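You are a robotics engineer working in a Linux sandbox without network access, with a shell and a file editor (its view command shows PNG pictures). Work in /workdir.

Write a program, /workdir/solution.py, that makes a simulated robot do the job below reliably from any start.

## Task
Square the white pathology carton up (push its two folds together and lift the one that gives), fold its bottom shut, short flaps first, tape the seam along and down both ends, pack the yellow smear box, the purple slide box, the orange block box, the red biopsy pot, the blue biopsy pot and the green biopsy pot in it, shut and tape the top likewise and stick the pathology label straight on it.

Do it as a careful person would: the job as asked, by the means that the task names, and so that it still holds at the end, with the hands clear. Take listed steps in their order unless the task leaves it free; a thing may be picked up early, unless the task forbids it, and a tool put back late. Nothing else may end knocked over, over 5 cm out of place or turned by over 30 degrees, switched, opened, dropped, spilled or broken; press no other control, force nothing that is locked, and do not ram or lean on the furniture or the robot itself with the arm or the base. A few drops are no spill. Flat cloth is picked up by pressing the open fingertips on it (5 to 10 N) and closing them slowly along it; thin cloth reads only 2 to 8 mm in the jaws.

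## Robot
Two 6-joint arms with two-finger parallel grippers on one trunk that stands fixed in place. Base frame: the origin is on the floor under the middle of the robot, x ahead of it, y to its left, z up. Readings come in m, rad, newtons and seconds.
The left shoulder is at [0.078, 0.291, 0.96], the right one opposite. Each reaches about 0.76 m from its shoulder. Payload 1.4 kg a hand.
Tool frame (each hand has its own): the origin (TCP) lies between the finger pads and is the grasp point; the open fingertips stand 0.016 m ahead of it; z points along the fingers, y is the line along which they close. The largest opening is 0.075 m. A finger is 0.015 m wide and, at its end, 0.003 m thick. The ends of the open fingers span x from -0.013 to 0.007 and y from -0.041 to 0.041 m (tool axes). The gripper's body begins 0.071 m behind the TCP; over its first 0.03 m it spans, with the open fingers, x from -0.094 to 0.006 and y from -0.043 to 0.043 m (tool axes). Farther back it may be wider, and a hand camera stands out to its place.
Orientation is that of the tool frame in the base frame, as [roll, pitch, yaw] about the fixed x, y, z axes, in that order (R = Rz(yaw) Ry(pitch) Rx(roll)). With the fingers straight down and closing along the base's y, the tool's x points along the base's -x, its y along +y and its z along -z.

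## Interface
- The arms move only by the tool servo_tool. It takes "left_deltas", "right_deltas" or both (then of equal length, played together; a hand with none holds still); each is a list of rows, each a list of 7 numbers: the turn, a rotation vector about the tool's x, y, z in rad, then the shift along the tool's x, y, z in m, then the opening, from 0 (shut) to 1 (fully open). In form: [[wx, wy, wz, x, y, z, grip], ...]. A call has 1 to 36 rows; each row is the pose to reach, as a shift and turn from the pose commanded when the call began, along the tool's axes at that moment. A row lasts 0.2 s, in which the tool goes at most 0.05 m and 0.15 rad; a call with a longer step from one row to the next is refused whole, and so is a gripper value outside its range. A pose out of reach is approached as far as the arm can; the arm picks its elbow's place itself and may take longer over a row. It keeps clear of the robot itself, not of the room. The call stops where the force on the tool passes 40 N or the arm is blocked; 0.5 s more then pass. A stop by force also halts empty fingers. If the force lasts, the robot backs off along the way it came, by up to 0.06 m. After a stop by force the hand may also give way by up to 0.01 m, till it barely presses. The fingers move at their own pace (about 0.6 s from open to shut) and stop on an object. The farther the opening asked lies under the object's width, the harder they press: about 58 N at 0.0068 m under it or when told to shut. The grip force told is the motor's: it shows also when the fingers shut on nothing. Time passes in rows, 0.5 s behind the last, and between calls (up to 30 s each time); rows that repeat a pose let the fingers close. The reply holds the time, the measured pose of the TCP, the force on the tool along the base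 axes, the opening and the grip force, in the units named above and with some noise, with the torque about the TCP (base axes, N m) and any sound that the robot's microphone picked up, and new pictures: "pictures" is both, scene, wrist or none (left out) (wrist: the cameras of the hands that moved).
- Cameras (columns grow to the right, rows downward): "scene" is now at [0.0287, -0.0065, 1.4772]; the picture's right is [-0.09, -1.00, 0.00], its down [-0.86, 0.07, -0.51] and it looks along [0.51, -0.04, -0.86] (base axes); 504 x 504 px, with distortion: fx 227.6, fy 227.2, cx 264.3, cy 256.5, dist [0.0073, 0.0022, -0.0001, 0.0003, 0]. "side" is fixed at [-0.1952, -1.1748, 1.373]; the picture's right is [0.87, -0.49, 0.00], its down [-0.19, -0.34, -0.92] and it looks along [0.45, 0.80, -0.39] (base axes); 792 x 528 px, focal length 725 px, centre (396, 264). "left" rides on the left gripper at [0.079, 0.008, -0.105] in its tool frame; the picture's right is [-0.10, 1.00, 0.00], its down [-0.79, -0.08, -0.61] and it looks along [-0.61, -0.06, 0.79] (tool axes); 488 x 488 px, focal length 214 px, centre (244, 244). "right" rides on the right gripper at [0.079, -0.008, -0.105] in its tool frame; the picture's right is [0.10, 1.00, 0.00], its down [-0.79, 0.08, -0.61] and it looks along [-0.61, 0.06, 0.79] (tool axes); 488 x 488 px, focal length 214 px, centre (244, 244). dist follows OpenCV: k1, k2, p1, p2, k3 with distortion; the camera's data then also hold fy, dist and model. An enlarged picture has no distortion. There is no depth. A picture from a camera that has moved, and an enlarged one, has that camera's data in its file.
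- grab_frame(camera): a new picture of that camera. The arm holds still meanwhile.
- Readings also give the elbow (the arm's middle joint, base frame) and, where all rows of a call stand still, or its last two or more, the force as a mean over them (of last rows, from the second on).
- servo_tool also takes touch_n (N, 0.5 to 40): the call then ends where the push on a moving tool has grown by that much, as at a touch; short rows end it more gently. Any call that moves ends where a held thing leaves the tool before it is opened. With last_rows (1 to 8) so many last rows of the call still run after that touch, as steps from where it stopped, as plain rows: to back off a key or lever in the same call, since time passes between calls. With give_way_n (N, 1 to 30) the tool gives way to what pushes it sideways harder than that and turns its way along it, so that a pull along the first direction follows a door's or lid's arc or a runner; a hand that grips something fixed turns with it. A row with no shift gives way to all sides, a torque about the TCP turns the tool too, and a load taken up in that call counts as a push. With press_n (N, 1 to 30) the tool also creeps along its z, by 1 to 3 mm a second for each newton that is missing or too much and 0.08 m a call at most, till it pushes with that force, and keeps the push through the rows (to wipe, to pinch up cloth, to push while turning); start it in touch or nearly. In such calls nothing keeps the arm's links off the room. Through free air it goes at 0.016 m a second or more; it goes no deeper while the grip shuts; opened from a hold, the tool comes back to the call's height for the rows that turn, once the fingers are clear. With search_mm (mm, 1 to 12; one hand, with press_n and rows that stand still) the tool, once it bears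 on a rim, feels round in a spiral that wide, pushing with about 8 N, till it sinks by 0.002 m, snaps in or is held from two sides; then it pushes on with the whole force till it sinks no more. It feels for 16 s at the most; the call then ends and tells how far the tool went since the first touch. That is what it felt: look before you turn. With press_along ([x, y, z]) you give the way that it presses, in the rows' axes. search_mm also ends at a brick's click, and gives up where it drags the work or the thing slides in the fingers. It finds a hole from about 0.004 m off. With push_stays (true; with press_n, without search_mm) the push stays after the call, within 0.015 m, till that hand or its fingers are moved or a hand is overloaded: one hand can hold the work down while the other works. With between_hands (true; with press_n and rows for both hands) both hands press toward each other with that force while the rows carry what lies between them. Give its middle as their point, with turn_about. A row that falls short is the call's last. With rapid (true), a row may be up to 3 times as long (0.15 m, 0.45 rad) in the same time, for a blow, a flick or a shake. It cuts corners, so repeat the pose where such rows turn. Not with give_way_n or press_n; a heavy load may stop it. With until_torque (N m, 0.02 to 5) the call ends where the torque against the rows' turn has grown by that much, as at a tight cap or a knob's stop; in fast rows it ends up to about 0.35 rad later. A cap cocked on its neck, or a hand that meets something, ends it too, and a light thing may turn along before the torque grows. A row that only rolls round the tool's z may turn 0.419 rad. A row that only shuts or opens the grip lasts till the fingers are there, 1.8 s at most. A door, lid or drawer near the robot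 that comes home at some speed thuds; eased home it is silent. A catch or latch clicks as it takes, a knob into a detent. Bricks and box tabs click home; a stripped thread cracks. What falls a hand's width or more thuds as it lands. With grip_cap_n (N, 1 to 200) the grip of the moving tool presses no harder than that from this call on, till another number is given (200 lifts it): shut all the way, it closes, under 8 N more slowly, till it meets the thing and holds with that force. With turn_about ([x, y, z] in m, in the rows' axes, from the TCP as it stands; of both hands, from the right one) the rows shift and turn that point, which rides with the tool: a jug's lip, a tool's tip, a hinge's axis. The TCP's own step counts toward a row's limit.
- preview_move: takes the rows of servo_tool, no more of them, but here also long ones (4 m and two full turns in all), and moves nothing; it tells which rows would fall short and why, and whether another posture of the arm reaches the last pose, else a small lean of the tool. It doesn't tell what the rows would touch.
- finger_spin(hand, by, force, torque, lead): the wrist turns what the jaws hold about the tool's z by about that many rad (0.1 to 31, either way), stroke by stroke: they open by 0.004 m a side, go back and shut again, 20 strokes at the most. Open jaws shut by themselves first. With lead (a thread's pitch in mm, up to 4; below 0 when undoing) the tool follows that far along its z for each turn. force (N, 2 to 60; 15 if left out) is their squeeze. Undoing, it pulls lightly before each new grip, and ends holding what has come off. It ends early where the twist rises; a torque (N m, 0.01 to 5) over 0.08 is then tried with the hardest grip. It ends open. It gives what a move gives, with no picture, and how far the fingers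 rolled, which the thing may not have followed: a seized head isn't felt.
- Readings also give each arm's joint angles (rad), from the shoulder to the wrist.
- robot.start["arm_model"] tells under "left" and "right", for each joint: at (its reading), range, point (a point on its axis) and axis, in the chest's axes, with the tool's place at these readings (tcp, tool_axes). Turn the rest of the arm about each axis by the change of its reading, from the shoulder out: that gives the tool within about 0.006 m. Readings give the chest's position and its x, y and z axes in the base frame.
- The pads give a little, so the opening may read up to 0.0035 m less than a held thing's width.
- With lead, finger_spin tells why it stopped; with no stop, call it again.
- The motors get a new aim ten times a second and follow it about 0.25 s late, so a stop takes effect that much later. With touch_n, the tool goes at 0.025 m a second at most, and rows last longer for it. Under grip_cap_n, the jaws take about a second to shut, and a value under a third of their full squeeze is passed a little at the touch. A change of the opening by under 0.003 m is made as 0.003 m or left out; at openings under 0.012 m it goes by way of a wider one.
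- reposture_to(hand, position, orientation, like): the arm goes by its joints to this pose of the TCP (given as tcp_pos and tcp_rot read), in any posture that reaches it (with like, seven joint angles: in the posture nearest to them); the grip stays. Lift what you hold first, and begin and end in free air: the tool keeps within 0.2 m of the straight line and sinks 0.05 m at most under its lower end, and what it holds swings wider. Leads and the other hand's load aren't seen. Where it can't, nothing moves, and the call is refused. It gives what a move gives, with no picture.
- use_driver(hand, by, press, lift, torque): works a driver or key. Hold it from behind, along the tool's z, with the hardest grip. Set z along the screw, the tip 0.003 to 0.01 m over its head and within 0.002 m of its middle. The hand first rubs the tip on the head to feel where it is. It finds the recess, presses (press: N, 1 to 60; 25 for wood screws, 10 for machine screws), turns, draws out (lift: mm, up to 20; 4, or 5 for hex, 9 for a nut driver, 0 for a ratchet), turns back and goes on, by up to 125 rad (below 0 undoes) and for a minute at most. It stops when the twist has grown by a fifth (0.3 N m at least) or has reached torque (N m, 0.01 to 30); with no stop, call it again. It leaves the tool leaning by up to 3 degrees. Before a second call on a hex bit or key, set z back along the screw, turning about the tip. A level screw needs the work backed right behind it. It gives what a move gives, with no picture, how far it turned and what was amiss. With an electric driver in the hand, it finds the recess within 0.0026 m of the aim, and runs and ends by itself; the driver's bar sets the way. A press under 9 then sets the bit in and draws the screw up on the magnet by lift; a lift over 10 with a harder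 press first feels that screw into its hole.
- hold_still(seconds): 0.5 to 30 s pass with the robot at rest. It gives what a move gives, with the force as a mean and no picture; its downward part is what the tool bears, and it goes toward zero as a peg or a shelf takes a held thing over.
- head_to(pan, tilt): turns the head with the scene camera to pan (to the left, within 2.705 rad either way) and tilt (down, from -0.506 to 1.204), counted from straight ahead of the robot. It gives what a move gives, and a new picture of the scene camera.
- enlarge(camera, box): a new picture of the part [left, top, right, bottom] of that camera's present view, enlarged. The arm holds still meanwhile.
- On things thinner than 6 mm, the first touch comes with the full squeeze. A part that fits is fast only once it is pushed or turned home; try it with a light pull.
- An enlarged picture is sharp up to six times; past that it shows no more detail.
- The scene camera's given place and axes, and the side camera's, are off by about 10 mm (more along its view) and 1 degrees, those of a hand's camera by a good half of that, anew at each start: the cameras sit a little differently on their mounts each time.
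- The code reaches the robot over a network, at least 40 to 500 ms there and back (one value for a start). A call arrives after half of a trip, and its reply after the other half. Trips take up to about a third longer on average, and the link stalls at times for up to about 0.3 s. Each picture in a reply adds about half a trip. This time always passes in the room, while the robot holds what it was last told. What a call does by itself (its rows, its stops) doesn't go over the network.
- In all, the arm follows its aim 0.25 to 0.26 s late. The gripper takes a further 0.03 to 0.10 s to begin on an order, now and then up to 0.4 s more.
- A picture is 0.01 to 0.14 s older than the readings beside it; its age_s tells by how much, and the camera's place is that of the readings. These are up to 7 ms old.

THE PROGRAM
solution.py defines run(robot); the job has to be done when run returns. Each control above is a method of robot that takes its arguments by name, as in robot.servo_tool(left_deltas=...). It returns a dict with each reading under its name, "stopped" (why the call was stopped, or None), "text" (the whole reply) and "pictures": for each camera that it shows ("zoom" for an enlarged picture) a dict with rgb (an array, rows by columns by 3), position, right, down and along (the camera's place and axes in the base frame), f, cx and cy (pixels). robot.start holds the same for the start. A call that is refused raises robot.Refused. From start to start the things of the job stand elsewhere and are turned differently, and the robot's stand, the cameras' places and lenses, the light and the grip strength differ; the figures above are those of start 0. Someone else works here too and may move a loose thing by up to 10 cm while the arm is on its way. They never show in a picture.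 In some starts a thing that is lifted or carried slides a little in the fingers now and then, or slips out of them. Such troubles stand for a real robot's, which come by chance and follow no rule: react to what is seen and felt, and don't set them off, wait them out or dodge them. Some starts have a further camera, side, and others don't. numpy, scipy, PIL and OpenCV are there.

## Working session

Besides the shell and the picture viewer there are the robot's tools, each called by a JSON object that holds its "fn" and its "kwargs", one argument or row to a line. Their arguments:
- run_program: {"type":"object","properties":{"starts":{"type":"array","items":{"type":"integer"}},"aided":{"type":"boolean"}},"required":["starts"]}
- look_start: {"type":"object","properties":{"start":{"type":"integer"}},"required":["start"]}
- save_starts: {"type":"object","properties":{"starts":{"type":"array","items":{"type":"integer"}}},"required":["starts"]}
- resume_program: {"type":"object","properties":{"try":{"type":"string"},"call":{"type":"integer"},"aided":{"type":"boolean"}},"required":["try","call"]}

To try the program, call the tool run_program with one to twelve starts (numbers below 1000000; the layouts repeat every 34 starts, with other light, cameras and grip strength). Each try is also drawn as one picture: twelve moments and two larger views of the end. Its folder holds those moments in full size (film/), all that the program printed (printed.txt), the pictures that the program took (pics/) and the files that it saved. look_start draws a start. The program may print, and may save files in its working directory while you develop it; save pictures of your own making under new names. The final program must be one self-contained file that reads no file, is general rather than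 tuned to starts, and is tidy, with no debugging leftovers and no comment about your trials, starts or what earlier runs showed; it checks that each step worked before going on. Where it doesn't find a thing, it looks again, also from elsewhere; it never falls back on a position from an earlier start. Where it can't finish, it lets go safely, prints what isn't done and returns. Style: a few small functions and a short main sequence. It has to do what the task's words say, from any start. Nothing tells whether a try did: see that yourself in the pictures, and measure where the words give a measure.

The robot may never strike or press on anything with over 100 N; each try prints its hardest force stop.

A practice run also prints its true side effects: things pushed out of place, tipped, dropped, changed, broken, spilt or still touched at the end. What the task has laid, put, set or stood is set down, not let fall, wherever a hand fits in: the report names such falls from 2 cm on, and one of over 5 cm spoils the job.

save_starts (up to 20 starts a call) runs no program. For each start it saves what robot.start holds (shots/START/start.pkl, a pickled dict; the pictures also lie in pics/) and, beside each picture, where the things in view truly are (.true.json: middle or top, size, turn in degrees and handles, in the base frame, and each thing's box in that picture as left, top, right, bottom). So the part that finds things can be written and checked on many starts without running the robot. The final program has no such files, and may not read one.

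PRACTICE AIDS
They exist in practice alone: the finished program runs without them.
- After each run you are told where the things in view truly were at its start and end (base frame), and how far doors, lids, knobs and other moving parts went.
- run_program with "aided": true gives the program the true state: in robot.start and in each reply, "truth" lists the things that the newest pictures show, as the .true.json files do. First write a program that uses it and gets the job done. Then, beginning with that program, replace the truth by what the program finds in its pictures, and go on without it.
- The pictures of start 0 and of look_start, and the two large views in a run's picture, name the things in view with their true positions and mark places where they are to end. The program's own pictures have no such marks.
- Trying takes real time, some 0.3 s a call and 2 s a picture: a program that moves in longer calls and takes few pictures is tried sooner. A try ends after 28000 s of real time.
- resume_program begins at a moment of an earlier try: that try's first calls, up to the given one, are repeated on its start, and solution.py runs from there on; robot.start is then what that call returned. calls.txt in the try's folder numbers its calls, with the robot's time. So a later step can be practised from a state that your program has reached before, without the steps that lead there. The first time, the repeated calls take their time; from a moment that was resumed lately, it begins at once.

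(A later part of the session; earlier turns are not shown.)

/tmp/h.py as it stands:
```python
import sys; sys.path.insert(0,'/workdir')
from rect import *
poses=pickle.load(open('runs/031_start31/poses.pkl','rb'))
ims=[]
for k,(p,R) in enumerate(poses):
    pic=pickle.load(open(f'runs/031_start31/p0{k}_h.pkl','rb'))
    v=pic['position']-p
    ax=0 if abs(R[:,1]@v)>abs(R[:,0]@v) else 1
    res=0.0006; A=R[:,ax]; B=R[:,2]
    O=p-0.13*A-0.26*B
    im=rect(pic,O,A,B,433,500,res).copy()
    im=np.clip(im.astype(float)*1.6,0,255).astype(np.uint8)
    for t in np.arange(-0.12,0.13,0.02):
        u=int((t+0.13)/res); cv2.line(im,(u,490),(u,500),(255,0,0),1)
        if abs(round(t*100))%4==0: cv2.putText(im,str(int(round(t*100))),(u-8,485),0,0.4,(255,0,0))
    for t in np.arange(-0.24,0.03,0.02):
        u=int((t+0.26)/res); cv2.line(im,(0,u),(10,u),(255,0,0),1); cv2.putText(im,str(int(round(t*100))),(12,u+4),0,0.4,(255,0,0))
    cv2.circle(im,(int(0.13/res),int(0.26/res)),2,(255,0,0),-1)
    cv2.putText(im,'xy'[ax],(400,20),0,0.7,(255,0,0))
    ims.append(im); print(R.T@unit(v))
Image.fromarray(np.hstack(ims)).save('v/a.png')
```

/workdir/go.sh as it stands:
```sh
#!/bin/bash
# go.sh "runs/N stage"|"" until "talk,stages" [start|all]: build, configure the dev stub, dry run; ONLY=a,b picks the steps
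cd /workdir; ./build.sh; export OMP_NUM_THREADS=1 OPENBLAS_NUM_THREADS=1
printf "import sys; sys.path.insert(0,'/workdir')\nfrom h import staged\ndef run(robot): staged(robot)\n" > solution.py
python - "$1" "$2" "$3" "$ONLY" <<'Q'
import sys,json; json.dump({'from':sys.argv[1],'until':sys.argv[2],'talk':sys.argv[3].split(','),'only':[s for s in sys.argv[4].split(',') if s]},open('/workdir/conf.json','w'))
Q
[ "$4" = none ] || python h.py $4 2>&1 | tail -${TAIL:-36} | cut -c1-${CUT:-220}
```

```bash
cd /workdir && cat src/e_pack.py && cat h.py
```

```text
# ---------------------------------------------------------------- the contents

PAD = np.array([-0.005, 0, 0.004])
# For each thing: its place in the carton (u, v), the hand's pitch and tilt there, and how far ahead of its middle it is held.
BERTHS = {'yellow smear box': (0.034, -0.025, 11, 13, 0.029), 'purple slide box': (-0.034, -0.025, 11, -13, 0.029),
          'orange block box': (0.032, -0.078, 38, 13, 0), 'red biopsy pot': (-0.033, -0.072, 37, -12, 0),
          'blue biopsy pot': (0.033, -0.071, 36, 12, 0), 'green biopsy pot': (-0.033, -0.071, 36, -12, 0)}


def item_grasp(bot, scene, item, name):
    """The left hand's pose and opening on a thing, with room round the hand and as near as can be to the pitch that it will have
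    in the carton. A hand that has to tilt far to reach a box takes it in the middle."""
    (length, width, _), (*_, pitch, _, ahead) = scene.sizes[name], BERTHS[name]
    angles, tilts = (np.arange(0, 360, 20), [0]) if length == width else ([0, 180], [-24, -15, -6, 0, 6, 15, 24])
    ways = grid(angles, np.unique(np.minimum(np.array([-20, -10, 0, 10, 20, 27, 34]), 57 - pitch)), tilts)
    costs = (ways[:, 1] ** 2 + 3 * ways[:, 2] ** 2) / 30000 + 0.03 * (np.abs(ways[:, 2]) > 6)
    best = -0.2, None
    for (angle, more, tilt), cost in zip(ways[costs.argsort()], np.sort(costs)):
        way = Pose(item.top, angle + item.angle * (length > width), item.top[2])
        p, R = way.at(ahead * (abs(tilt) <= 6), 0, -0.004), lean(way.U, way.V, pitch + more, tilt)
        if 0.015 - cost > best[0]:
            best = max(best, (bot.leeway('left', [(p, R), (p + 0.06 * Z, R)], (width + 0.016) / 0.075, [name]) - cost, p, R), key=lambda grasp: grasp[0])
    if best[1] is None:
        raise Trouble(f'the {name} is out of reach')
    dev('more', name, best)
    room = bot.clearance('left', bot.arm['left'].posture(*best[1:]), (width + 0.022) / 0.075, ('table', name))
    return *best[1:], (width + np.clip(0.011 + room, 0.011, 0.022)) / 0.075


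def close_on(bot, name):
    """Lower the open left hand from above a thing, and grip it gently."""
    arm = bot.arm['left']
    bot.go('left', arm.goal - 0.05 * Z, speed=0.05)
    dev('say', 'down', (arm.at - arm.goal) * 1000, arm.grip * 75)
    if arm.at[2] > arm.goal[2] + 0.012:
        raise Trouble(f'the fingers do not get down beside the {name}')
    bot.settle('left')
    bot.go('left', grip=0, rest=7, grip_cap_n=10)
    dev('peek', 'gripped', arm.at, 0.3)


def lift_item(bot, name, middle, axes, size):
    arm = bot.arm['left']
    corners = middle + grid(*[[0.012 - s / 2, s / 2 - 0.012] for s in size[:2]], [0.012 - size[2] / 2]) @ axes.T
    arm.take(0.4, NO_PUSH, np.column_stack([(corners - arm.p) @ arm.R, [0.013] * 4]))
    bot.things.pop(name, None)
    if arm.holds(size[1]):
        bot.go('left', arm.goal + 0.06 * Z, speed=0.05)
    if not arm.holds(size[1]):
        raise Trouble(f'the {name} is not in the hand')


def set_right(bot, scene, name, middle, axes):
    """Grip a thing that lies askew, tip it level or as nearly so as the hand can, and set it down on a free place of the tray."""
    arm, size = bot.arm['left'], scene.sizes[name]
    grip, p = (size[1] + 0.018) / 0.075, np.r_[middle[:2], max(middle[2], TRAY + 0.02)]

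    def room(p, R):
        postures = [arm.posture(p + up * Z, R) for up in (0, 0.06)]
        return -1 if any(q is None for q in postures) else min(0.006, bot.clearance('left', np.array(postures), grip, [name]).min())

    def grasp(side, pitch):
        ahead = unit(np.cross(side, Z))
        R = turn(-np.radians(pitch) * side) @ np.column_stack([-ahead, side, np.cross(side, ahead)])
        slope = np.degrees(np.arctan2(axes[:, 2] @ ahead, axes[:, 2] @ np.cross(ahead, side)))
        after = np.clip(pitch + slope, -35, 55)
        return room(p, R) - abs(pitch + slope - after) / 3000 - (abs(pitch - 15) + abs(after - 15)) / 30000, R, after

    def stand(place):
        R1 = lean(place.U, place.V, after)
        centre = place.raised(TRAY + np.abs(R1 @ R.T @ axes)[2] @ size / 2).top
        p1, others = centre + R1 @ R.T @ (p - middle), [distance(centre, bot.things[other]) for other in (*ITEMS, 'carton') if other in bot.things]
        return room(p1, R1) + 0.3 * min(0.06, *others) - np.linalg.norm(p1 - p) / 100 - np.linalg.norm(turn_of(R1 @ R.T)) / 1000, p1, R1, place

    merit, R, after = max((grasp(way * axes[:, 1], pitch) for way in (1, -1) for pitch in range(-35, 56, 10)), key=lambda option: option[0])
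    dev('say', 'right', merit, np.degrees(np.arccos(-R[2, 2])), after)
    if merit < -0.5:
        raise NoWay(f'the {name} is out of reach')
    bot.things[name] = middle, axes, np.array(size) / 2
    bot.travel('left', p + 0.05 * Z, R, grip)
    bot.settle('left', tries=3)
    close_on(bot, name)
    lift_item(bot, name, middle, axes, size)
    with arm.bare():
        _, *pose, place = max((stand(spot.moved(0, 0, 0, a)) for spot in scene.stands for a in range(0, 360, 30 if size[0] == size[1] else 180)),
                              key=lambda option: option[0])
    put_down(bot, 'left', pose[0] - pose[1] @ PAD, pose[1], grip)
    scene.expect_item(name, place.raised(TRAY + size[2]))


def recover_item(bot, scene, name):
    """Find a thing that is not as it was last seen, and set it right if it has fallen askew. A box may stay on its side."""
    length, width, height = ITEMS[name][1]
    for _ in range(4):
        bot.arm['left'].tip = PAD
        middle, axes = scene.sight_item(name)
        along, side, up = axes.T
        if length == width:
            size, axes = (length, width, height), frame(up, Z)
        else:
            size, up = ((length, height, width), side) if abs(side[2]) > abs(up[2]) + 0.2 else ((length, width, height), up)
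            axes = frame(up * np.sign(up[2]), along)
        scene.sizes[name] = size
        if axes[2, 2] > cosd(12):
            return scene.expect_item(name, Pose(middle, bearing(along) * (length > width), middle[2] + size[2] / 2))
        set_right(bot, scene, name, middle, axes)
    raise Trouble(f'the {name} cannot be set right')


def grip_item(bot, scene, name):
    def over(item):
        p, R, grip = item_grasp(bot, scene, item, name)
        return {'left': (p + 0.05 * Z, R, grip)}

    bot.arm['left'].tip = PAD
    item = approach(bot, lambda: recover_item(bot, scene, name), over, lambda: scene.item_close_up(name), scene.items[name])
    close_on(bot, name)
    return item


def swivel_item(bot, scene, name, item):
    """Turn the gripped box where it lies, until its length points more to the arm's base."""
    arm = bot.arm['left']
    swing = np.clip(wrap(bearing(item.top - arm.chain.points[0]) - item.angle, 180), -30, 30)
    scene.expect_item(name, Pose(scene.items[name].top, item.angle + swing, scene.items[name].top[2]))
    bot.go('left', arm.goal + 0.002 * Z, yawed(swing) @ arm.R, spin=0.3)
    bot.release('left', (scene.sizes[name][1] + 0.016) / 0.075)
    bot.go('left', arm.goal + 0.06 * Z, speed=0.08)


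def take_item(bot, scene, name):
    item = grip_item(bot, scene, name)
    for _ in range(2):
        if abs(bot.arm['left'].R[2, 1]) > sind(10):
            swivel_item(bot, scene, name, item)
            item = grip_item(bot, scene, name)
    lift_item(bot, name, *item_block(item, scene.sizes[name])[:2], scene.sizes[name])


def put_item(bot, scene, name):
    """Lower the held thing down the middle of the carton, lean it toward its place, above its neighbours, and set it down."""
    arm, (_, width, height), (u, v, pitch, tilt, long) = bot.arm['left'], scene.sizes[name], BERTHS[name]
    low = (height - 0.004) * cosd(tilt) + width / 2 * sind(abs(tilt))

    def way_down(box):
        middle = [(0, -0.052, 0.1, 33, 0), (0.6 * u, -0.04, 0.056, 27, 0.7 * tilt)] if long else \
            [(0, v, 0.11, pitch + 6, 0), (0.9 * u, v, 0.09, pitch + 6, tilt), (u, v, low + 0.012, pitch + 1, tilt)]
        steps = [(0, -0.065, 0.24, 38, 0), (0, -0.065, 0.15, 38, 0), *middle, (u, v, low, pitch, tilt)]
        return [(box.at(u, v, z - 0.096), lean(-box.V, box.U, pitch, tilt), None) for u, v, z, pitch, tilt in steps]

    way = way_down(approach(bot, scene.find_box, lambda box: {'left': way_down(box)[0]}, scene.box_close_up))
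    for part in (way[1:3], *([pose] for pose in way[3:-1])):
        bot.move({'left': part}, speed=0.07, spin=0.4)
        bot.settle('left', within=0.003, tries=1)
    bot.move({'left': way[-1:]}, speed=0.04, spin=0.3)
    dev('peek', 'low', arm.at, 0.3, 'left')
    if not arm.holds(width):
        raise Trouble(f'the {name} has slipped out of the hand')
    arm.drop()
    bot.release('left', (width + 0.009) / 0.075)
    bot.move({'left': [(arm.goal - 0.02 * arm.R[:, 2],), way[2], *way[1::-1]]}, speed=0.1)


def lies_inside(bot, scene, name):
    """Look down into the carton for a thing; one of nearly the tape's colour has to show more plainly."""
    box, arm = scene.find_box(), bot.arm['left']
    arm.tip = PAD
    poses = [(box.at(0, 0.035 + 0.003 * pitch, 0.115), lean(-box.V, box.U, pitch)) for pitch in (0, 8, 16, 24)]
    bot.travel('left', *next((pose for pose in poses if arm.reaches(pose)), poses[-1]), 1)
    view, floor = scene.hand_view('left'), box.spread(grid(np.linspace(-0.069, 0.069, 47), np.linspace(-0.108, 0.108, 73), [-0.085, -0.065]))
    count = hued(view.sample(view.rgb, view.project(floor[view.shows(floor)])), ITEMS[name][0], 11, 0.4).sum()
    dev('inside', view, floor, count)
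    return count > (130 if abs(ITEMS[name][0] - TAPE_HUE) < 12 else 9)


def pack(bot, scene, name):
    bot.park('right')
    if not (bot.tries and lies_inside(bot, scene, name)):
        take_item(bot, scene, name)
        put_item(bot, scene, name)
        if not lies_inside(bot, scene, name):
            raise Trouble(f'the {name} is not in the carton')


def swap_ends(bot, scene):
    """The hand reaches only the middle and one end of the carton's floor, so the carton is turned until its ends change places."""
    shift_box(bot, scene, FOLDING.moved(0.02, 0, 0, 85), 0.05)
    scene.expect_box(scene.box.moved(0, 0, 0, -180))
"""dev harness"""
import os, sys, pickle, json, time, traceback
from PIL import Image
import main as m
from main import *
np.set_printoptions(precision=3, suppress=True, linewidth=200)
def ii(v): return '[' + ' '.join(str(int(round(x))) for x in np.ravel(v)) + ']'
def short(n): return n.replace('white pathology carton', 'C')
def conf(): return json.load(open('/workdir/conf.json'))
G = {}
import builtins
def print(*a, loud=False, **k):
    if 'bot' in G and not G['bot'].fake or G.get('live'):
        with open('log.txt', 'a') as f: builtins.print(*a, file=f, **k)
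        if not loud: return
    builtins.print(*a, **k)
def talks(stage): t = conf()['talk']; return stage in t or 'all' in t
def line(up=2):
    f = sys._getframe(up)
    while f.f_code.co_name in ('call', 'go', 'both', 'track', 'move', 'travel', 'approach', 'park', 'play', '<listcomp>', 'settle'): f = f.f_back
    return f'{f.f_code.co_name[:8]}:{f.f_lineno}'
class DevBot(Bot):
    def __init__(self, robot):
        self.n = 0; self.T = {'pathology label': {}, 'C left wall': {}}; self.fresh = []; self.stage = ''; self.worst = {}; self.pn = 0
        Bot.__init__(self, robot); self.upd(robot.start); self.side = robot.start['pictures'].get('side')
    @property
    def fake(self): return isinstance(self.robot, Fake)
    def upd(self, r):
        if r.get('pictures') and r.get('truth') is not None:
            self.fresh = [short(t['name']) for t in r['truth']]
            for t in r['truth']: self.T[short(t['name'])] = t
    def call(self, name, **kw):
        if not hasattr(self, 'real'): self.real = {h: a.reading for h, a in self.arm.items()}; self.J = []
        before = {h: a.q for h, a in self.arm.items()}; reply = Bot.call(self, name, **kw); self.n += 1; self.upd(reply)
        if name == 'servo_tool' and not self.fake:
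            for h, a in self.arm.items():
                rows = []
                if h + '_deltas' in kw:
                    p, R = self.real[h]; q = a.q
                    for d in kw[h + '_deltas'][::-1]: q = a.told.near(p + R @ d[3:6], R @ turn(d[:3]), q, 6)[0]; rows.insert(0, q)
                    d = kw[h + '_deltas'][-1]; self.real[h] = p + R @ d[3:6], R @ turn(d[:3])
                if reply['stopped']: self.real[h] = a.reading
                if rows: self.J.append(dict(n=self.n, h=h, stage=self.stage, line=line(), rows=np.array(rows), q=a.q, q0=before[h], wanted=a.wanted, bend=a.bend, way=a.way, push=a.push, weight=a.weight, centre=a.centre, w=np.r_[reply[h + '_force'], reply[h + '_ft_torque']], t=reply['time'], stop=reply['stopped']))
        odd = [l for l in reply.get('text', '').split('\n') if l and not l.startswith(('time', 'left_', 'right_', 'chest', 'head', 'left joints', 'right joints', 'heard', 'stops so far'))]
        if odd and name not in ('enlarge', 'grab_frame', 'head_to'): print('   NOTE', self.n, self.stage, str(odd)[:200], loud=True)
        if name == 'servo_tool' and not self.fake:
            with open('trace.txt', 'a') as f:
                builtins.print(self.n, self.stage, line(), *[h[0] + ii(a.at * 1000) + 'e' + ii((a.at - a.goal) * 1000) + 'F' + ii(a.push) + f'w{a.width * 1000:.0f} q' + ii(a.q * 100) + ii((a.q - a.wanted) * 100) for h, a in self.arm.items() if h + '_deltas' in kw], self.sounds(), file=f)
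        if self.heard('thud') or self.heard('crack'): print('   SOUND', self.n, self.stage, self.sounds(), loud=True)
        return reply
    def move(self, paths, **kw):
        ok = Bot.move(self, paths, **kw)
        if self.fake:
            for h in paths:
                but = [k for k in self.things if k in ('carton', 'table', *G.get('skip', ()))] + (list(GUN) if line().startswith(('take_gun', 'lay_gun')) else list(ITEMS) if line().startswith(('take_ite', 'grip_ite', 'swivel_i')) else ['feeder'] if line().startswith('take_lab') else [])
                g = float(self.clearance(h, self.arm[h].wanted, but=but)); s = self.arm[h].chain.slack(self.arm[h].wanted)
                if os.environ.get('GAPS'): print(line(), h[0], round(g, 3), round(s, 2), end=' | ')
                for key, val in ((h[0] + 'gap', g), (h[0] + 'slack', s)):
                    if val < self.worst.get(key, (9,))[0]: self.worst[key] = (round(float(val), 3), line())
        return ok
    def route(self, h, goal, grip, but):
        if os.environ.get('NOROUTE'): return goal[None]
        a = self.arm[h]; w = Bot.route(self, h, goal, grip, but); extra = np.linalg.norm(np.diff(np.vstack([a.wanted, w]), axis=0), axis=1).sum() - np.linalg.norm(goal - a.wanted)
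        if extra > max(0.8, self.worst.get('detour', (0,))[0]): self.worst['detour'] = (round(float(extra), 1), line())
        return w
    def sounds(self): return ' '.join(l[7:] for l in self.last['text'].split('\n') if l.startswith('heard'))
    def angles(self):
        T = self.T; return ' '.join(f"{''.join(w[0] for w in k.split()[1:])}={T[k]['now']:.0f}" for k in sorted(self.fresh) if 'now' in T[k] and k.startswith('C '))
    def save(self, name, rgb, **data):
        Image.fromarray(rgb).save(f'p{self.pn:03d}_{name}.png')
        if data: pickle.dump(dict(data, truth={k: self.T[k] for k in self.fresh}, q={h: (a.q, a.width) for h, a in self.arm.items()}, stage=self.stage), open(f'p{self.pn:03d}_{name}.pkl', 'wb'))
        self.pn += 1
def peek(name, P, size=0.5, cam='side'):
    bot, scene = G['bot'], G['scene']; P = np.array(P, float)
    if cam in HANDS: pic = bot.call('grab_frame', camera=cam)['pictures'][cam]
    elif cam == 'side' and bot.side:
        v = View(bot.side, np.zeros(6)); u, w = v.project(P); H, W = v.rgb.shape[:2]; h = min(size / 2 / v.pixel_size(P), W / 2 - 1); hv = h * H / W
        u = np.clip(u, h, W - h); w = np.clip(w, hv, H - hv); pic = bot.call('enlarge', camera=cam, box=[int(u - h), int(w - hv), int(u + h), int(w + hv)])['pictures']['zoom']
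    else: pic = scene.look(P, size).picture
    bot.save(name, pic['rgb'], pic=pic, mount=scene.mounts, gains=scene.gains, box=scene.box)
def draw(view, out, col=(255, 0, 255)):
    img = np.ascontiguousarray(view.rgb.clip(0, 255).astype(np.uint8)); i, s, n = view.marks(*out)
    for u, v in view.project(between(out[0], i, s)): cv2.circle(img, (int(u + .5), int(v + .5)), 1, col, -1)
    return img
def dev(tag, *x):
    bot, scene = G['bot'], G['scene']; talk = talks(bot.stage)
    if tag == 'miss':
        if x[1] / 0.03 * 57.3 > max(3, bot.worst.get('dev', (0,))[0]): bot.worst['dev'] = (round(x[1] / 0.03 * 57.3), x[0][0] + line(3))
        return
    if tag == 'more':
        if os.environ.get('MORE') or not bot.fake and talk: print('   grasp', x[0][:3], round(x[1][0], 3), 'tilt', round(np.degrees(np.arcsin(x[1][2][2, 1]))), 'pitch', round(np.degrees(np.arccos(-x[1][2][2, 2]))), end='')
        if abs(x[1][2][2, 1]) > 0.15: bot.worst['more tilt' + x[0][:3]] = (round(x[1][0], 3), '')
        more = round(np.degrees(np.arccos(-x[1][2][2, 2])) * np.sign(-x[1][2][2, 0]) - BERTHS[x[0]][2])
        if abs(more) > 10: bot.worst['more ' + x[0][:3]] = (more, '')
        return
    if tag == 'rest' and (talk or bot.fake): bot.worst['rest'] = (ii(x[0] * [100, 100, 1]), round(float(x[1]), 3))
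    if tag == 'say' and str(x[0]) == 'bend' and (x[1] > 48 or x[2] != 10 or x[3] > 0.001) and bot.fake: bot.worst['bend'] = (x[1], str(x[2:]))
    if tag == 'say' and str(x[0]) == 'steep' and x[1] < 55 and bot.fake: bot.worst['bend'] = (x[1], 'steep')
    if tag == 'way' and bot.fake:
        if x[0] < 7 or x[2][2] != 48 or x[2][0] != x[2][1]: bot.worst[f'more way{len(bot.worst)}'] = (x[0], x[1][0] + ii(x[2]))
        return
    if tag == 'retry':
        tb = [t for t in traceback.extract_tb(x[0].__traceback__) if t.name not in ('staged', '<lambda>', 'go', 'both', 'move', 'travel', 'reach', 'route', '<listcomp>', 'persist', 'play')]
        if bot.fake: raise x[0]
        print('   RETRY', bot.n, bot.stage, ' '.join(f'{t.name[:8]}:{t.lineno}' for t in tb), str(x[0])[:60], loud=True); return
    if tag == 'stand':
        if bot.fake and (x[1][3] or x[1][4] or x[2] < 0.004 or x[1][1] != 55): bot.worst['more stand'] = (x[0][0] + ii(x[1]), round(x[2], 3))
        if not bot.fake: print('   stand', *x)
        return
    if bot.fake: return
    if tag == 'tape': bot.save('tape', x[0].rgb.clip(0, 255).astype(np.uint8), pic=x[0].picture, mount=scene.mounts, gains=scene.gains, box=scene.box); print('  ', bot.pn - 1, 'tape', np.round(x[1], 2)); return
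    if tag == 'inside':
        img = np.ascontiguousarray(x[0].rgb.clip(0, 255).astype(np.uint8))
        for u, v in x[0].project(x[1][x[0].shows(x[1])])[::41]: cv2.circle(img, (int(u), int(v)), 0, (255, 0, 255), -1)
        bot.save('inside', img, pic=x[0].picture); print('  ', bot.pn - 1, 'inside', x[2], end=''); tag = 'items'
    if tag == 'way': print('   way', *x); return
    if tag == 'lie':
        views, cloud, size, results = x; results = sorted(results, key=lambda r: -r[0])
        best = results[0] if results else (0, cloud.mean(0), np.eye(3)); wire = [best[1] + part @ best[2].T for part in item_model(size)]
        def crop(v):
            u, w = np.clip(v.project(best[1]).astype(int), 70, 418); return cv2.resize(draw(v, wire)[w - 70:w + 70, u - 70:u + 70], (250, 250))
        bot.save('lie', np.hstack([crop(v) for v in views]), views=[dict(vars(v), tone=None, picture=None, rgb=v.rgb.astype(np.float16)) for v in views], size=size, cloud=cloud, carton=bot.things['carton'])
        near = min((k for k in ITEMS if k in bot.T), key=lambda k: np.linalg.norm(bot.T[k]['centre'] - best[1])); t = bot.T[near]
        print('\n   lie', bot.pn - 1, len(cloud), [round(r[0]) for r in results[:4]], ii(best[1] * 1000), 'tilt', round(np.degrees(np.arccos(best[2][2, 2]))), 'true', near[:3], ii((t['centre'] - best[1]) * 1000), t.get('tilt')); return
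    if tag == 'gape':
        print(f"   a{x[0]:.0f} F{x[1]:.0f} slip{x[2] * 1000:.0f} z{x[3][2] * 1000:.0f}", end=''); return
    if tag == 'fit':
        name, view, wire, values, seen, found = x; share = found.sum() / (seen.sum() + 1e-9)
        if name != 'carton': bot.save('fit_' + name.split()[0], draw(view, wire(values)), pic=view.picture, blind=view.blind, mount=scene.mounts, gains=scene.gains, values=values, box=scene.box, flaps=getattr(scene, 'flaps', None))
        if name != 'carton' and (talk and name not in ('carton2', 'taped carton') or share < 0.7): print('   fit', bot.pn - 1, name[:8], f'{share:.2f}/{seen.sum():.0f}', ii(values * (np.r_[1000, 1000, np.ones(len(values) - 2)] if name not in ('held', 'close') else 1000 if name == 'held' else [1000, 1000, 1, 1000])), bot.angles() if name == 'carton2' else '')
        return
    if tag == 'hand':
        h, shots, shift, values, share = x; print(f'[{h[0]} {share:.2f}', ii(shift * 1000), ii(np.degrees(values[:6]) * 10), ii(values[6:9] * 1000), end='] ')
        if talk: bot.save('hand', np.vstack([np.hstack([draw(v, flat_wire(np.r_[scene.box.values, 0]))[:330] for v, q in shots[k:k + 4]]) for k in (0, 4, 8)]))
        return
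    if not talk or tag == 'rest': return
    if tag == 'roll': print(ii(x[0] @ scene.box.axes * 1000) + bot.sounds()[:4], end=''); return
    if tag == 'say': print('  ', *[v if isinstance(v, str) else np.round(v, 3) for v in x]); return
    snd = bot.sounds(); offs = [h[0] + ii((a.at - a.goal) * 1000) for h, a in bot.arm.items() if a.push.any() or a.weight or a.error() > 0.004]
    if tag == 'items':
        print('  ', *[k.split()[0] + ii((np.array(bot.T[k]['centre']) - scene.box.top) @ scene.box.axes * 1000 + [0, 0, 96]) + f"t{bot.T[k].get('tilt', 0):.0f}" for k in ITEMS if k in bot.fresh and k not in bot.things]); return
    if tag == 'roller':
        a = bot.arm['right']; peek(tag, a.at + 0.08 * Z, 0.42, 'scene'); g = bot.T.get('red tape gun')
        if 'red tape gun' in bot.fresh:
            H, C = np.array(g['handles'][0]), np.array(g['centre']); mid, lie = G['hold']; R = a.rot @ lie; H0 = a.pos + a.rot @ mid; dH, dC = H - H0, C - H0 - R @ [0.0937, 0.016, 0]
            print('   true-model H, C, roller', *[ii(d @ scene.box.axes * 1000) for d in (dH, dC, dH + (dC - dH) * 2.5)])
        return
    if tag == 'peek': peek(*x); print('  ', bot.pn - 1, x[0], *offs[:1], end=''); return
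    else: peek(tag, scene.box.top, 0.55)
    t = bot.T.get('C', {}); print('  ', bot.pn - 1, tag, *[np.round(v, 3) for v in x], snd, bot.angles(), *((t['centre'], t['yaw'], t['tilt']) if 'C' in bot.fresh else ()), *offs)
m.dev = dev
class DevScene(Scene):
    def sight_gun(self, *a): G['hold'] = Scene.sight_gun(self, *a); return G['hold']
    def view(self, picture, *a):
        v = Scene.view(self, picture, *a); v.picture = picture; return v
class FakeScene(Scene):
    def calibrate(self): pass
    def calibrate_hand(self, h):
        for p, R in self.lookouts(h, self.box.top, 14): self.bot.travel(h, p, R, 1)
        self.bot.park()
    def survey(self):
        D = pickle.load(open(f'/workdir/fake/{self.layout}.pkl', 'rb')); self.free, self.inside = D['free'], D['inside'] - float(os.environ.get('EDGE', 0))
        self.expect_box(D['box']); self.home = self.expect_gun(D['gun']); self.expect_label(D['label'])
        self.stands = [self.expect_item(k, p) for k, p in D['items'].items()]
    def find_flat(self): return self.box
    def find_box(self, *a, **k): return self.box
    def close_up(self, view, wire, pose): return pose
    def find_gun(self, hand=None): return self.gun
    def sight_gun(self, place, axes): lie = axes.T @ turn([0, 0.06, 0]); return -place * lie[:, 0], lie
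    def find_label(self): return self.label
    def sight_label(self, *a): return np.full((2, 3), 1e-6)
    def find_stuck_label(self): return self.box.moved(-0.034, 0, 0.0025, 90)
    def find_item(self, name, hand=None): return self.items[name]
    def shows_tape(self): return True
    def hand_view(self, h):
        class V:
            rgb = None
            def shows(s, p): return np.ones(len(p), bool)
            def project(s, p): return p
            def sample(s, *a): return cv2.cvtColor(np.float32([[[c[0], 1, 1] for c in ITEMS.values()] * 190]), cv2.COLOR_HSV2RGB)[0] * 255
        return V()
class Fake:
    class Refused(Exception): pass
    def __init__(self, start): self.start = start; self.bot = None
    def __getattr__(self, name):
        def f(**kw):
            r = dict(self.bot.last, stopped=None, truth=None, text='', pictures={})
            if name == 'servo_tool':
                for h in HANDS:
                    st = np.diff(np.vstack([np.zeros(7), kw.get(h + '_deltas', [[0] * 7])]), axis=0)
                    if np.linalg.norm(st[:, 3:6], axis=1).max() > 0.15 or np.linalg.norm(st[:, :3], axis=1).max() > 0.45: print('STEP too long', h, self.bot.stage)
            for h, a in self.bot.arm.items():
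                p, R = a.told.pose(a.wanted); r[h + '_tcp_pos'] = p; r[h + '_tcp_rot'] = Rotation.from_matrix(R).as_euler('xyz'); r[h + '_joint angles'] = np.insert(a.wanted, 2, 0); r[h + '_gripper_width'] = 0.075 * a.grip
            return r
        return f
def staged(robot, layout=None, quiet=False):
    C = conf(); steps = list(m.STEPS); names = [n for n, f in steps]; fake = isinstance(robot, Fake); log = []
    if C.get('only'): steps = [(n, getattr(m, n, None) or dict(steps)[n]) for n in C['only']]
    if C['from'] and not quiet:
        run, stage = C['from'].split(); bot, scene = pickle.load(open(f'/workdir/{run}/ck_{stage}.pkl', 'rb')); bot.robot = robot; bot.pn = 0
        if not C.get('only'): steps = steps[names.index(stage) + 1:]
        if fake: scene.__class__ = FakeScene
    else:
        bot = DevBot(robot); scene = (FakeScene if fake else DevScene)(bot); scene.layout = layout
    if fake: robot.bot = bot
    else: G['live'] = True
    G.update(bot=bot, scene=scene)
    if fake: m.Arm.holds = lambda *a: True; bot.dry = True
    for name, f in steps:
        bot.stage = name; bot.worst = {}; t = time.time()
        try: f(bot, scene)
        except MISHAPS as e:
            tb = [x for x in traceback.extract_tb(e.__traceback__) if x.name not in ('staged', '<lambda>', 'go', 'both', 'move', 'travel', 'reach', 'route', '<listcomp>')]
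            msg = f"FAIL {name} {' '.join(f'{x.name[:8]}:{x.lineno}' for x in tb)} {e}"
            if quiet: return log + [msg]
            print(msg, 'call', bot.n, loud=True)
            if not fake: pickle.dump(bot.J, open('joints.pkl', 'wb'))
            break
        if not fake: pickle.dump(bot.J, open('joints.pkl', 'wb')); bot.robot = None; pickle.dump((bot, scene), open(f'ck_{name}.pkl', 'wb')); bot.robot = robot
        if quiet: log += [f'{name} {k}={v[0]}@{v[1]}' for k, v in bot.worst.items() if k in ('bend', 'dev') or k.startswith('more') or k == 'detour' and v[0] > 2.5 or k == 'rest' and v[1] < 0.015 or k[1:] == 'gap' and v[0] < float(os.environ.get('G', -0.003)) or k[1:] == 'slack' and v[0] < float(os.environ.get('S', 0.01))]
        elif fake: print('==', name, *[f'{k}={v[0]}@{v[1]}' for k, v in bot.worst.items()], f'{time.time() - t:.1f}s')
        else: print(f'\n== {name} {bot.n}')
        if name == C['until']: break
    return log
def dry(n, quiet=True):
    import h
    return h.staged(h.Fake(pickle.load(open(f'/workdir/shots/{n}/start.pkl', 'rb'))), n, quiet)
if __name__ == '__main__':
    if sys.argv[1:] == ['all']:
        with multiprocessing.Pool(os.cpu_count()) as pool:
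            for n, log in enumerate(pool.map(dry, range(34))):
                if log: print(n, *[l.replace("'", '') for l in log], sep=' | ')
    else: dry(int(sys.argv[1]) if len(sys.argv) > 1 else 31, False)
```

```bash
cd /workdir && ONLY=survey,calL,calR,square,stand,labeltest ./go.sh "" rub "all" none; cat conf.json; cat src/b_scene.py | sed -n 1,330p
```

```text
{"from": "", "until": "rub", "talk": ["all"], "only": ["survey", "calL", "calR", "square", "stand", "labeltest"]}

# ---------------------------------------------------------------- the things

NO_PANELS = np.zeros((0, 4, 3))
FAR, LEFT, NEAR, RIGHT = range(4)
SHUT = 90, 120, 90, 120
GUN = {'roll': (0.128, 0.026, 0.052, 0.052, 0.03), 'nose': (0.2, -0.024, 0.048, 0.024, 0.03), 'handle': (0.005, 0, 0.07, 0.011, 0.015)}
TAPE_HUE = 30
UPTURNED, UPRIGHT, LYING, TRAY = TABLE + 0.177, TABLE + 0.1025, TABLE + 0.153, TABLE + 0.004
ITEMS = {'yellow smear box': (50, (0.08, 0.04, 0.022)), 'purple slide box': (270, (0.082, 0.034, 0.03)),
         'orange block box': (23, (0.062, 0.046, 0.034)), 'red biopsy pot': (0, (0.042, 0.042, 0.042)),
         'blue biopsy pot': (218, (0.042, 0.042, 0.042)), 'green biopsy pot': (138, (0.042, 0.042, 0.042))}


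class Pose:
    """A place with level axes U and V, turned by angle."""

    def __init__(self, centre, angle, height):
        self.top, self.angle = np.r_[centre[:2], height], angle
        self.axes = yawed(angle)
        self.U, self.V, _ = self.axes.T

    @property
    def values(self):
        return np.r_[self.top[:2], self.angle]

    def at(self, u, v, z):
        return self.top + self.axes @ (u, v, z)

    def moved(self, u, v, z=0, angle=0):
        return Pose(self.at(u, v, 0), self.angle + angle, self.top[2] + z)

    def raised(self, height):
        return Pose(self.top, self.angle, height)

    def off(self, other):
        return np.linalg.norm(self.top - other.top) + 0.002 * abs(wrap(self.angle - other.angle))

    def block(self, u, v, low, high):
        return self.at(0, 0, (low + high) / 2), self.axes, np.array([u, v, (high - low) / 2])

    def spread(self, points):
        return self.top + np.asarray(points) @ self.axes.T


def patch(u, v, z=0):
    return grid(np.linspace(-u, u, 9), np.linspace(-v, v, 9), [z])


STANDING = patch(0.0765, 0.1115)


def poses_spread(places, points):
    """The points as they lie for each of many places (x, y, angle)."""
    return places[:, None] * [1, 1, 0] + points @ turn(np.radians(-places[:, 2:]) * Z)


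def placed(values, height, segments, panels=NO_PANELS):
    pose = Pose(values, values[2], height)
    return pose.spread(segments), pose.spread(panels)


def cuboid(top, height):
    return np.array([top] + [[a, b, b - height * Z, a - height * Z] for a, b in outline(top)])


def flat_wire(values):
    """The upper flaps of the flat carton, which may gape by an angle: U runs from its bottom flaps to its top flaps, V along its walls."""
    raised = 0.15 * np.array([0, 1 - cosd(values[3]), sind(values[3])])
    flaps = [np.array([(0.054 * s, v, 0.0125), (0.1265 * s, v, 0.0125), (0.1265 * s, w, z), (0.054 * s, w, z)]) + np.outer([1, 1, w < 0, w < 0], raised)
             for s in (-1, 1) for v, w, z in ((0.038, 0.183, 0.0075), (0.032, -0.183, 0.0125))]
    return placed(values, TABLE, np.vstack([outline(flap)[:3] for flap in flaps]))


def finger_wire():
    """The open fingers' outline as their own camera sees it, in the tool's axes."""
    inner = [(-0.04, 0.0388, -0.0245), (-0.0108, 0.0388, 0.016), (0.005, 0.0388, 0.016)]
    outer = [(0.005, 0.0409, 0.016), (0.006, 0.045, -0.0115), (0.006, 0.0525, -0.03)]
    finger = np.vstack([outline(inner)[:2], outline(outer)[:2]])
    return np.vstack([finger, finger * [1, -1, 1]]), NO_PANELS


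def carton_wire(values, height):
    """The squared carton, from its rim's middle (its upper wall's when it lies, open end to the robot), skew and four flap angles."""
    skew, flaps = values[3], values[4:]
    rim = rectangle((0, 0, 0), 0.0765 * np.array([cosd(skew), sind(skew), 0]), (0, 0.1115, 0))[[1, 2, 3, 0]]
    drop = (0.177 if height == LYING else height - TABLE) * Z
    panels = []
    for a, b, angle in zip(rim, np.roll(rim, -1, 0), flaps):
        run = unit(b - a)
        out = 0.076 * (cosd(angle) * Z + sind(angle) * np.cross(Z, run))
        panels += [[a + 0.003 * run, a + 0.003 * run + out, b - 0.003 * run + out, b - 0.003 * run], [a, a - drop, b - drop, b]]
    panels = np.array(panels)
    if height == LYING:
        panels = (panels - rim[:2].mean(0) + 0.0505 * Z) @ turn([0, np.pi / 2, 0]) + 0.0765 * (cosd(skew) - 1) * Z
    return placed(values, height, outline(*panels), panels)


def taped_wire(values, height):
    faces = cuboid(rectangle(0.002 * Z, (0.0775, 0, 0), (0, 0.1125, 0)), height - TABLE + 0.002)
    tape = rectangle(0.002 * Z, (0.024, 0, 0), (0, 0.1125, 0))
    return placed(values, height, np.vstack([outline(*faces), outline(tape)[1::2]]), faces)


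def item_model(size):
    """The edges of a box or a pot round its middle, and the faces that hide some of them."""
    if size[0] == size[1]:
        rings = [circle(z * Z, r, count=16) for z, r in ((0.021, 0.021), (0.01, 0.021), (-0.021, 0.0195))]
        return outline(*rings), np.array([rectangle((0, 0, 0), 0.0205 * yawed(a)[0], 0.021 * Z) for a in (0, 45, 90, 135)])
    faces = cuboid(rectangle(size[2] / 2 * Z, (size[0] / 2, 0, 0), (0, size[1] / 2, 0)), size[2])
    return outline(*faces), np.vstack([faces, -faces[:1]])


def item_wire(values, size):
    return placed(values * [1, 1, size[0] > size[1]], TRAY + size[2] / 2, *item_model(size))


def item_block(item, size):
    return item.block(size[0] / 2, size[1] / 2, -size[2], 0)


def gun_blocks(gun):
    return {name: gun.moved(u, v).block(length, width, -0.03, top) for name, (u, v, length, width, top) in GUN.items()}


def gun_wire(values):
    """The tape gun, from the middle of its handle: U points to the roller, and the roll is on the side of V."""
    rings = [circle(np.array([0.128, 0.026, 0.028]), r) for r in (0.054, 0.037)] + [circle(np.array([0.235, -0.034, 0.028]), 0.012, count=8)]
    return placed(values, TABLE + 0.029, outline(rectangle((0.007, 0, 0.013), (0.0645, 0, 0), (0, 0.0105, 0)), *rings))


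def held_gun_wire():
    """The tape gun from any side, in its own axes: the roll, its hub, the handle and the tape that runs to the roller."""
    roll, handle = circle(np.array([0.128, 0.026, 0]), 0.055, count=20), rectangle((0.007, 0, 0), (0.0645, 0, 0), (0, 0.0105, 0))
    sides = np.array([[a - z * Z, b - z * Z, b + z * Z, a + z * Z] for ring, z in ((roll, 0.024), (handle, 0.014)) for a, b in outline(ring)])
    tape = rectangle((0.18, -0.037, 0), (0.05, -0.009, 0), 0.024 * Z)
    hub = circle(np.array([0.128, 0.026, 0.025]), 0.037)
    return np.vstack([outline(roll - 0.024 * Z, roll + 0.024 * Z, hub, *sides[-4:]), outline(tape)[::2]]), sides


def label_wire(values):
    """The label, whose free end points against U, and its feeder."""
    label, feeder = rectangle((0, 0, 0), (0.057, 0, 0), (0, 0.038, 0)), cuboid(rectangle((0.029, 0, -0.0015), (0.054, 0, 0), (0, 0.0585, 0)), 0.072)
    sides = outline(*feeder[1:]).reshape(4, 4, 2, 3)[:, 1:3].reshape(-1, 2, 3)
    return placed(values, TABLE + 0.075, np.vstack([outline(label), outline(feeder[0])[:3], sides]), np.vstack([[label], feeder]))


def hued(rgb, hue, within=14, least=0.42):
    h, s, v = np.moveaxis(cv2.cvtColor(rgb.reshape(1, -1, 3) / 255, cv2.COLOR_RGB2HSV).reshape(rgb.shape), -1, 0)
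    return (np.abs(wrap(h - hue)) < within) & (s > least) & (v > 0.18)


def tinted(rgb, hue, least):
    """Pixels of a thing's colour. Red and green have to be strong, to stand out from the cloth and the table."""
    return hued(rgb, hue, 11 + hue / 20, 0.35 if hue in (0, 138) else least)


def pale(rgb):
    """Pixels of the carton's colour."""
    return (rgb.min(-1) > 0.84 * rgb.max(-1)) & (rgb[..., 0] > 0.94 * rgb[..., 1]) & (rgb.max(-1) > 95)


class Scene:
    """What the head camera shows, and where the things were last seen."""
    CELL = 0.004
    GRID = np.stack(np.meshgrid(np.arange(0.1, 1.0, CELL), np.arange(-0.85, 0.85, CELL), [0], indexing='ij'), -1)[:, :, 0]

    def __init__(self, bot):
        self.bot = bot
        self.mounts, self.gains = ({camera: np.full(size, value) for camera in ('scene', *HANDS)} for size, value in ((6, 0.0), (3, 1.0)))
        self.box = self.gun = self.label = self.rest = self.hold = self.slant = None
        self.items, self.gape, self.pried, self.taped = {}, 0, False, False
        self.sizes = {name: size for name, (_, size) in ITEMS.items()}

    def view(self, picture, camera='scene', carrier=BASE):
        blind = np.array([np.column_stack(arm.body(arm.q)) + [0, 0, 0, 0.004 if h == camera else 0.01] for h, arm in self.bot.arm.items()])
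        blind[:, -6:, 3] = 0.035
        return View(dict(picture, rgb=picture['rgb'] * self.gains[camera]), self.mounts[camera], np.vstack(blind), carrier)

    def hand_view(self, h):
        arm = self.bot.arm[h]
        view = self.view(self.bot.call('grab_frame', camera=h)['pictures'][h], h, arm.reading)
        view.place(self.mounts[h], (arm.pos, arm.rot))
        return view

    def look(self, point, size, pan=None):
        """An enlarged picture of so many metres round a point."""
        way = np.asarray(point) - [0, 0, 1.48]
        tilt = min(1.2, np.arctan2(-way[2], np.hypot(*way[:2]) - 0.03))
        whole = self.view(self.bot.call('head_to', pan=float(np.radians(bearing(way)) if pan is None else pan), tilt=float(tilt))['pictures']['scene'])
        half = min(size / 2 / whole.pixel_size(point), len(whole.rgb) / 2 - 1)
        middle = np.clip(whole.project(np.array(point)), half, len(whole.rgb) - half)
        box = np.r_[middle - half, middle + half].astype(int).tolist()
        return self.view(self.bot.call('enlarge', camera='scene', box=box)['pictures']['zoom'])

    def plan(self, view, z):
        """The picture as seen from above, for things of this height."""
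        return view.sample(view.rgb, view.project(self.GRID + z * Z), cv2.BORDER_CONSTANT)

    def cells(self, points):
        return np.round((points[..., :2] - self.GRID[0, 0, :2]) / self.CELL).astype(np.int32)

    def lookup(self, chart, points):
        return chart[tuple(np.moveaxis(np.clip(self.cells(points), 0, np.array(chart.shape) - 1), -1, 0))]

    def depth(self, mask):
        """How deep each cell lies in the mask."""
        inner, outer = (cv2.distanceTransform(m.astype(np.uint8), cv2.DIST_L2, 5) for m in (mask > 0, mask == 0))
        return self.CELL * (inner - outer)

    def room(self, points, firm, avoid):
        """How far the points keep from what stands on the table and from the blocks to avoid; the firm ones also from its edge."""
        gaps = [self.lookup(self.free, points), self.lookup(self.inside, points) + np.where(firm, 0.035, 1), *(distance(points, block) for block in avoid)]
        return np.min(gaps, axis=(0, -1))

    def lack(self, places, points, avoid=()):
        """For places (x, y, angle) of a thing that covers these points of the table, how much room is wanting."""
        avoid = [*avoid, *(self.bot.things[name] for name in GUN if name in self.bot.things)]
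        firm = (np.abs(points[:, 1]) < 0.5 * points[:, 1].max()) | (np.abs(points[:, 0]) < 0.04)
        return (0.035 - self.room(poses_spread(places, points + (TABLE + 0.025) * Z), firm, avoid)).clip(0)

    def spot(self, wanted, points=STANDING, swing=0, weight=8, avoid=()):
        """The pose next to the wanted one that has room for a thing."""
        line = np.arange(-0.15, 0.151, 0.01)
        offsets = grid(line, line, np.arange(-swing, swing + 1, 5))
        cost = 12 * ((offsets * [1.3, 1, 0.0025]) ** 2).sum(1) + weight * self.lack(wanted.values + offsets, points, avoid)
        values = wanted.values + offsets[cost.argmin()]
        return Pose(values, values[2], wanted.top[2])

    def calibrate(self):
        """Find how the head camera sits on its mount from the outline of the robot's own platform, and its colour cast."""
        views = [self.look([0.1, y, 0.85], 0.9, pan) for y, pan in ((0.25, 1.3), (-0.25, -1.3), (0, 0))]

        def platform(mount):
            for view in views:
                view.place(mount)
            return outline(rectangle((0.0426, 0, 0.854), (0.1216, 0, 0), (0, 0.4354, 0))), NO_PANELS

        self.mounts['scene'], seen, found = fit(platform, np.zeros(6), [0.02] * 3 + [0.03] * 3, views, (24, 16, 10, 6, 3, 3))
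        if found.sum() < 0.5 * seen.sum():
            raise Trouble('the head camera cannot be calibrated')
        middle = self.plan(views[-1], TABLE)[70:150, 100:320]
        self.gains['scene'] = np.array([137, 168, 157]) / np.median(middle[hued(middle, 145, 45, 0.09)], 0)

    def lookouts(self, h, point, count):
        """Tool poses of all kinds from which a hand's camera sees a point."""
        arm, chance, postures = self.bot.arm[h], np.random.default_rng(0), []
        for yaw, pitch, tilt, far in chance.uniform((-110, -15, -55, 0.24), (110, 75, 55, 0.36), (500, 4)):
            R = lean(*yawed(yaw).T[:2], pitch, tilt)
            eye = point - far * R @ [-0.5, 0, 0.86]
            q = arm.chain.solve(eye - R @ [0.079, 0, -0.105], R) if eye[2] > TABLE + 0.15 else None
            if q is not None and arm.chain.slack(q) > 0.1 and self.bot.clearance(h, q, 1) > 0.04:
                postures.append(q)
        chosen = postures[:1]
        while len(chosen) < count:
            chosen.append(max(postures, key=lambda q: np.linalg.norm((chosen - q) * [2, 2, 2, 1.4, 1.4, 1], axis=1).min()))
        return [arm.chain.pose(q) for q in sorted(chosen, key=lambda q: q[5])]

    def look_round(self, h, point, count):
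        """A hand's pictures of a point from many sides, each with the arm's posture."""
        arm, shots = self.bot.arm[h], []
        for p, R in self.lookouts(h, point, count):
            with contextlib.suppress(NoWay):
                self.bot.travel(h, p + R @ arm.tip, R, 1)
                self.bot.go(h, rest=0)
                shots.append((self.hand_view(h), arm.q))
        return shots

    def calibrate_hand(self, h):
        """Find the offsets of an arm's joints and base from its camera's pictures of the flat carton and of its own fingers."""
        arm, flat, shots = self.bot.arm[h], self.box, self.look_round(h, self.box.top, 14)
        self.bot.park()
        bare, values = copy.copy(shots[0][0]), np.zeros(12)
        bare.blind = beads()

        def fingers(shift):
            bare.place(np.r_[shift, values[9:]])
            return finger_wire()

        def carton(values):
            for view, q in shots:
                p, R = arm.told.pose(q + values[:6])
                view.place(np.r_[shift, values[9:]], (p + values[6:9], R))
            return flat_wire(np.r_[flat.values, 0])

        for _ in range(2):
            shift = fit(fingers, np.zeros(3), [0.005] * 3, [bare], (16, 10, 6, 4, 3))[0]
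            values, seen, found = fit(carton, np.zeros(12), [0.012] * 3 + [0.04] * 3 + [0.01, 0.01, 0.004] + [0.008] * 3,
                                      [view for view, _ in shots], (24, 24, 16, 10, 6, 4, 3))
        dev('hand', h, shots, shift, values, found.sum() / seen.sum())
        if self.find_flat().off(flat) > 0.006 or found.sum() < 0.45 * seen.sum():
            raise Trouble(f'the {h} arm cannot be calibrated')
        arm.correct(values[:6], values[6:9])
        self.mounts[h] = np.r_[shift, values[9:]]
        white = np.median([view.sample(view.rgb, view.project(flat.spread(patch(0.06, 0.1)))) for view, _ in shots], (0, 1))
        self.gains[h] = self.gains[h] * white.mean() / white

    def patches(self, mask, size):
        """The middles of the patches on the table that fill a square of this size best."""
        fill = cv2.blur((mask & self.table).astype(np.float32), (round(size / self.CELL) | 1,) * 2)
        fill = cv2.GaussianBlur(fill, (0, 0), 1.5)
        for _ in range(3):
            middle = self.GRID.reshape(-1, 3)[fill.argmax()]
            if fill.max() > 0.15:
                yield middle[:2]
            fill[np.linalg.norm(self.GRID - middle, axis=-1) < size + 0.03] = 0

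    def close_up(self, view, wire, pose):
        """A thing's pose as an arm has it, from a picture of its own camera; None if it is not there."""
        def raised(values):
            return [part + values[3] * Z for part in wire(values[:3])]

        fits = [fit(raised, view.search(raised, np.r_[pose.values, up], 0.016, 3), [0.008, 0.008, 3, 0.008], [view], (9, 6, 4, 3)) for up in (-0.008, 0, 0.008)]
        values, seen, found = max(fits, key=lambda result: 2 * result[2].sum() - result[1].sum())
        dev('fit', 'close', view, raised, values, seen, found)
        if found.sum() > 0.72 * (seen.sum() + 4) and abs(values[3]) < 0.022:
            return Pose(values, values[2], pose.top[2] + values[3])

    def locate(self, name, wire, size, last, hints, least, check=lambda view, values, share: (share, values), spread=()):
        """Fit a wire model where the thing was last, then there again with the hands aside, then at the hints from wide pictures.
        check may amend a fit and the share of its edges that were found; a fit far from the guess needs a greater share."""
        def guesses():
            if last is not None:
                yield [last]
                self.bot.park()
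                yield [last]
            for pan in (0, -0.5, 0.5):
                view = self.look([0.45, 0, TABLE], 1.6, pan)
                yield [view.search(wire, *hint) for hint in hints(view)]
```

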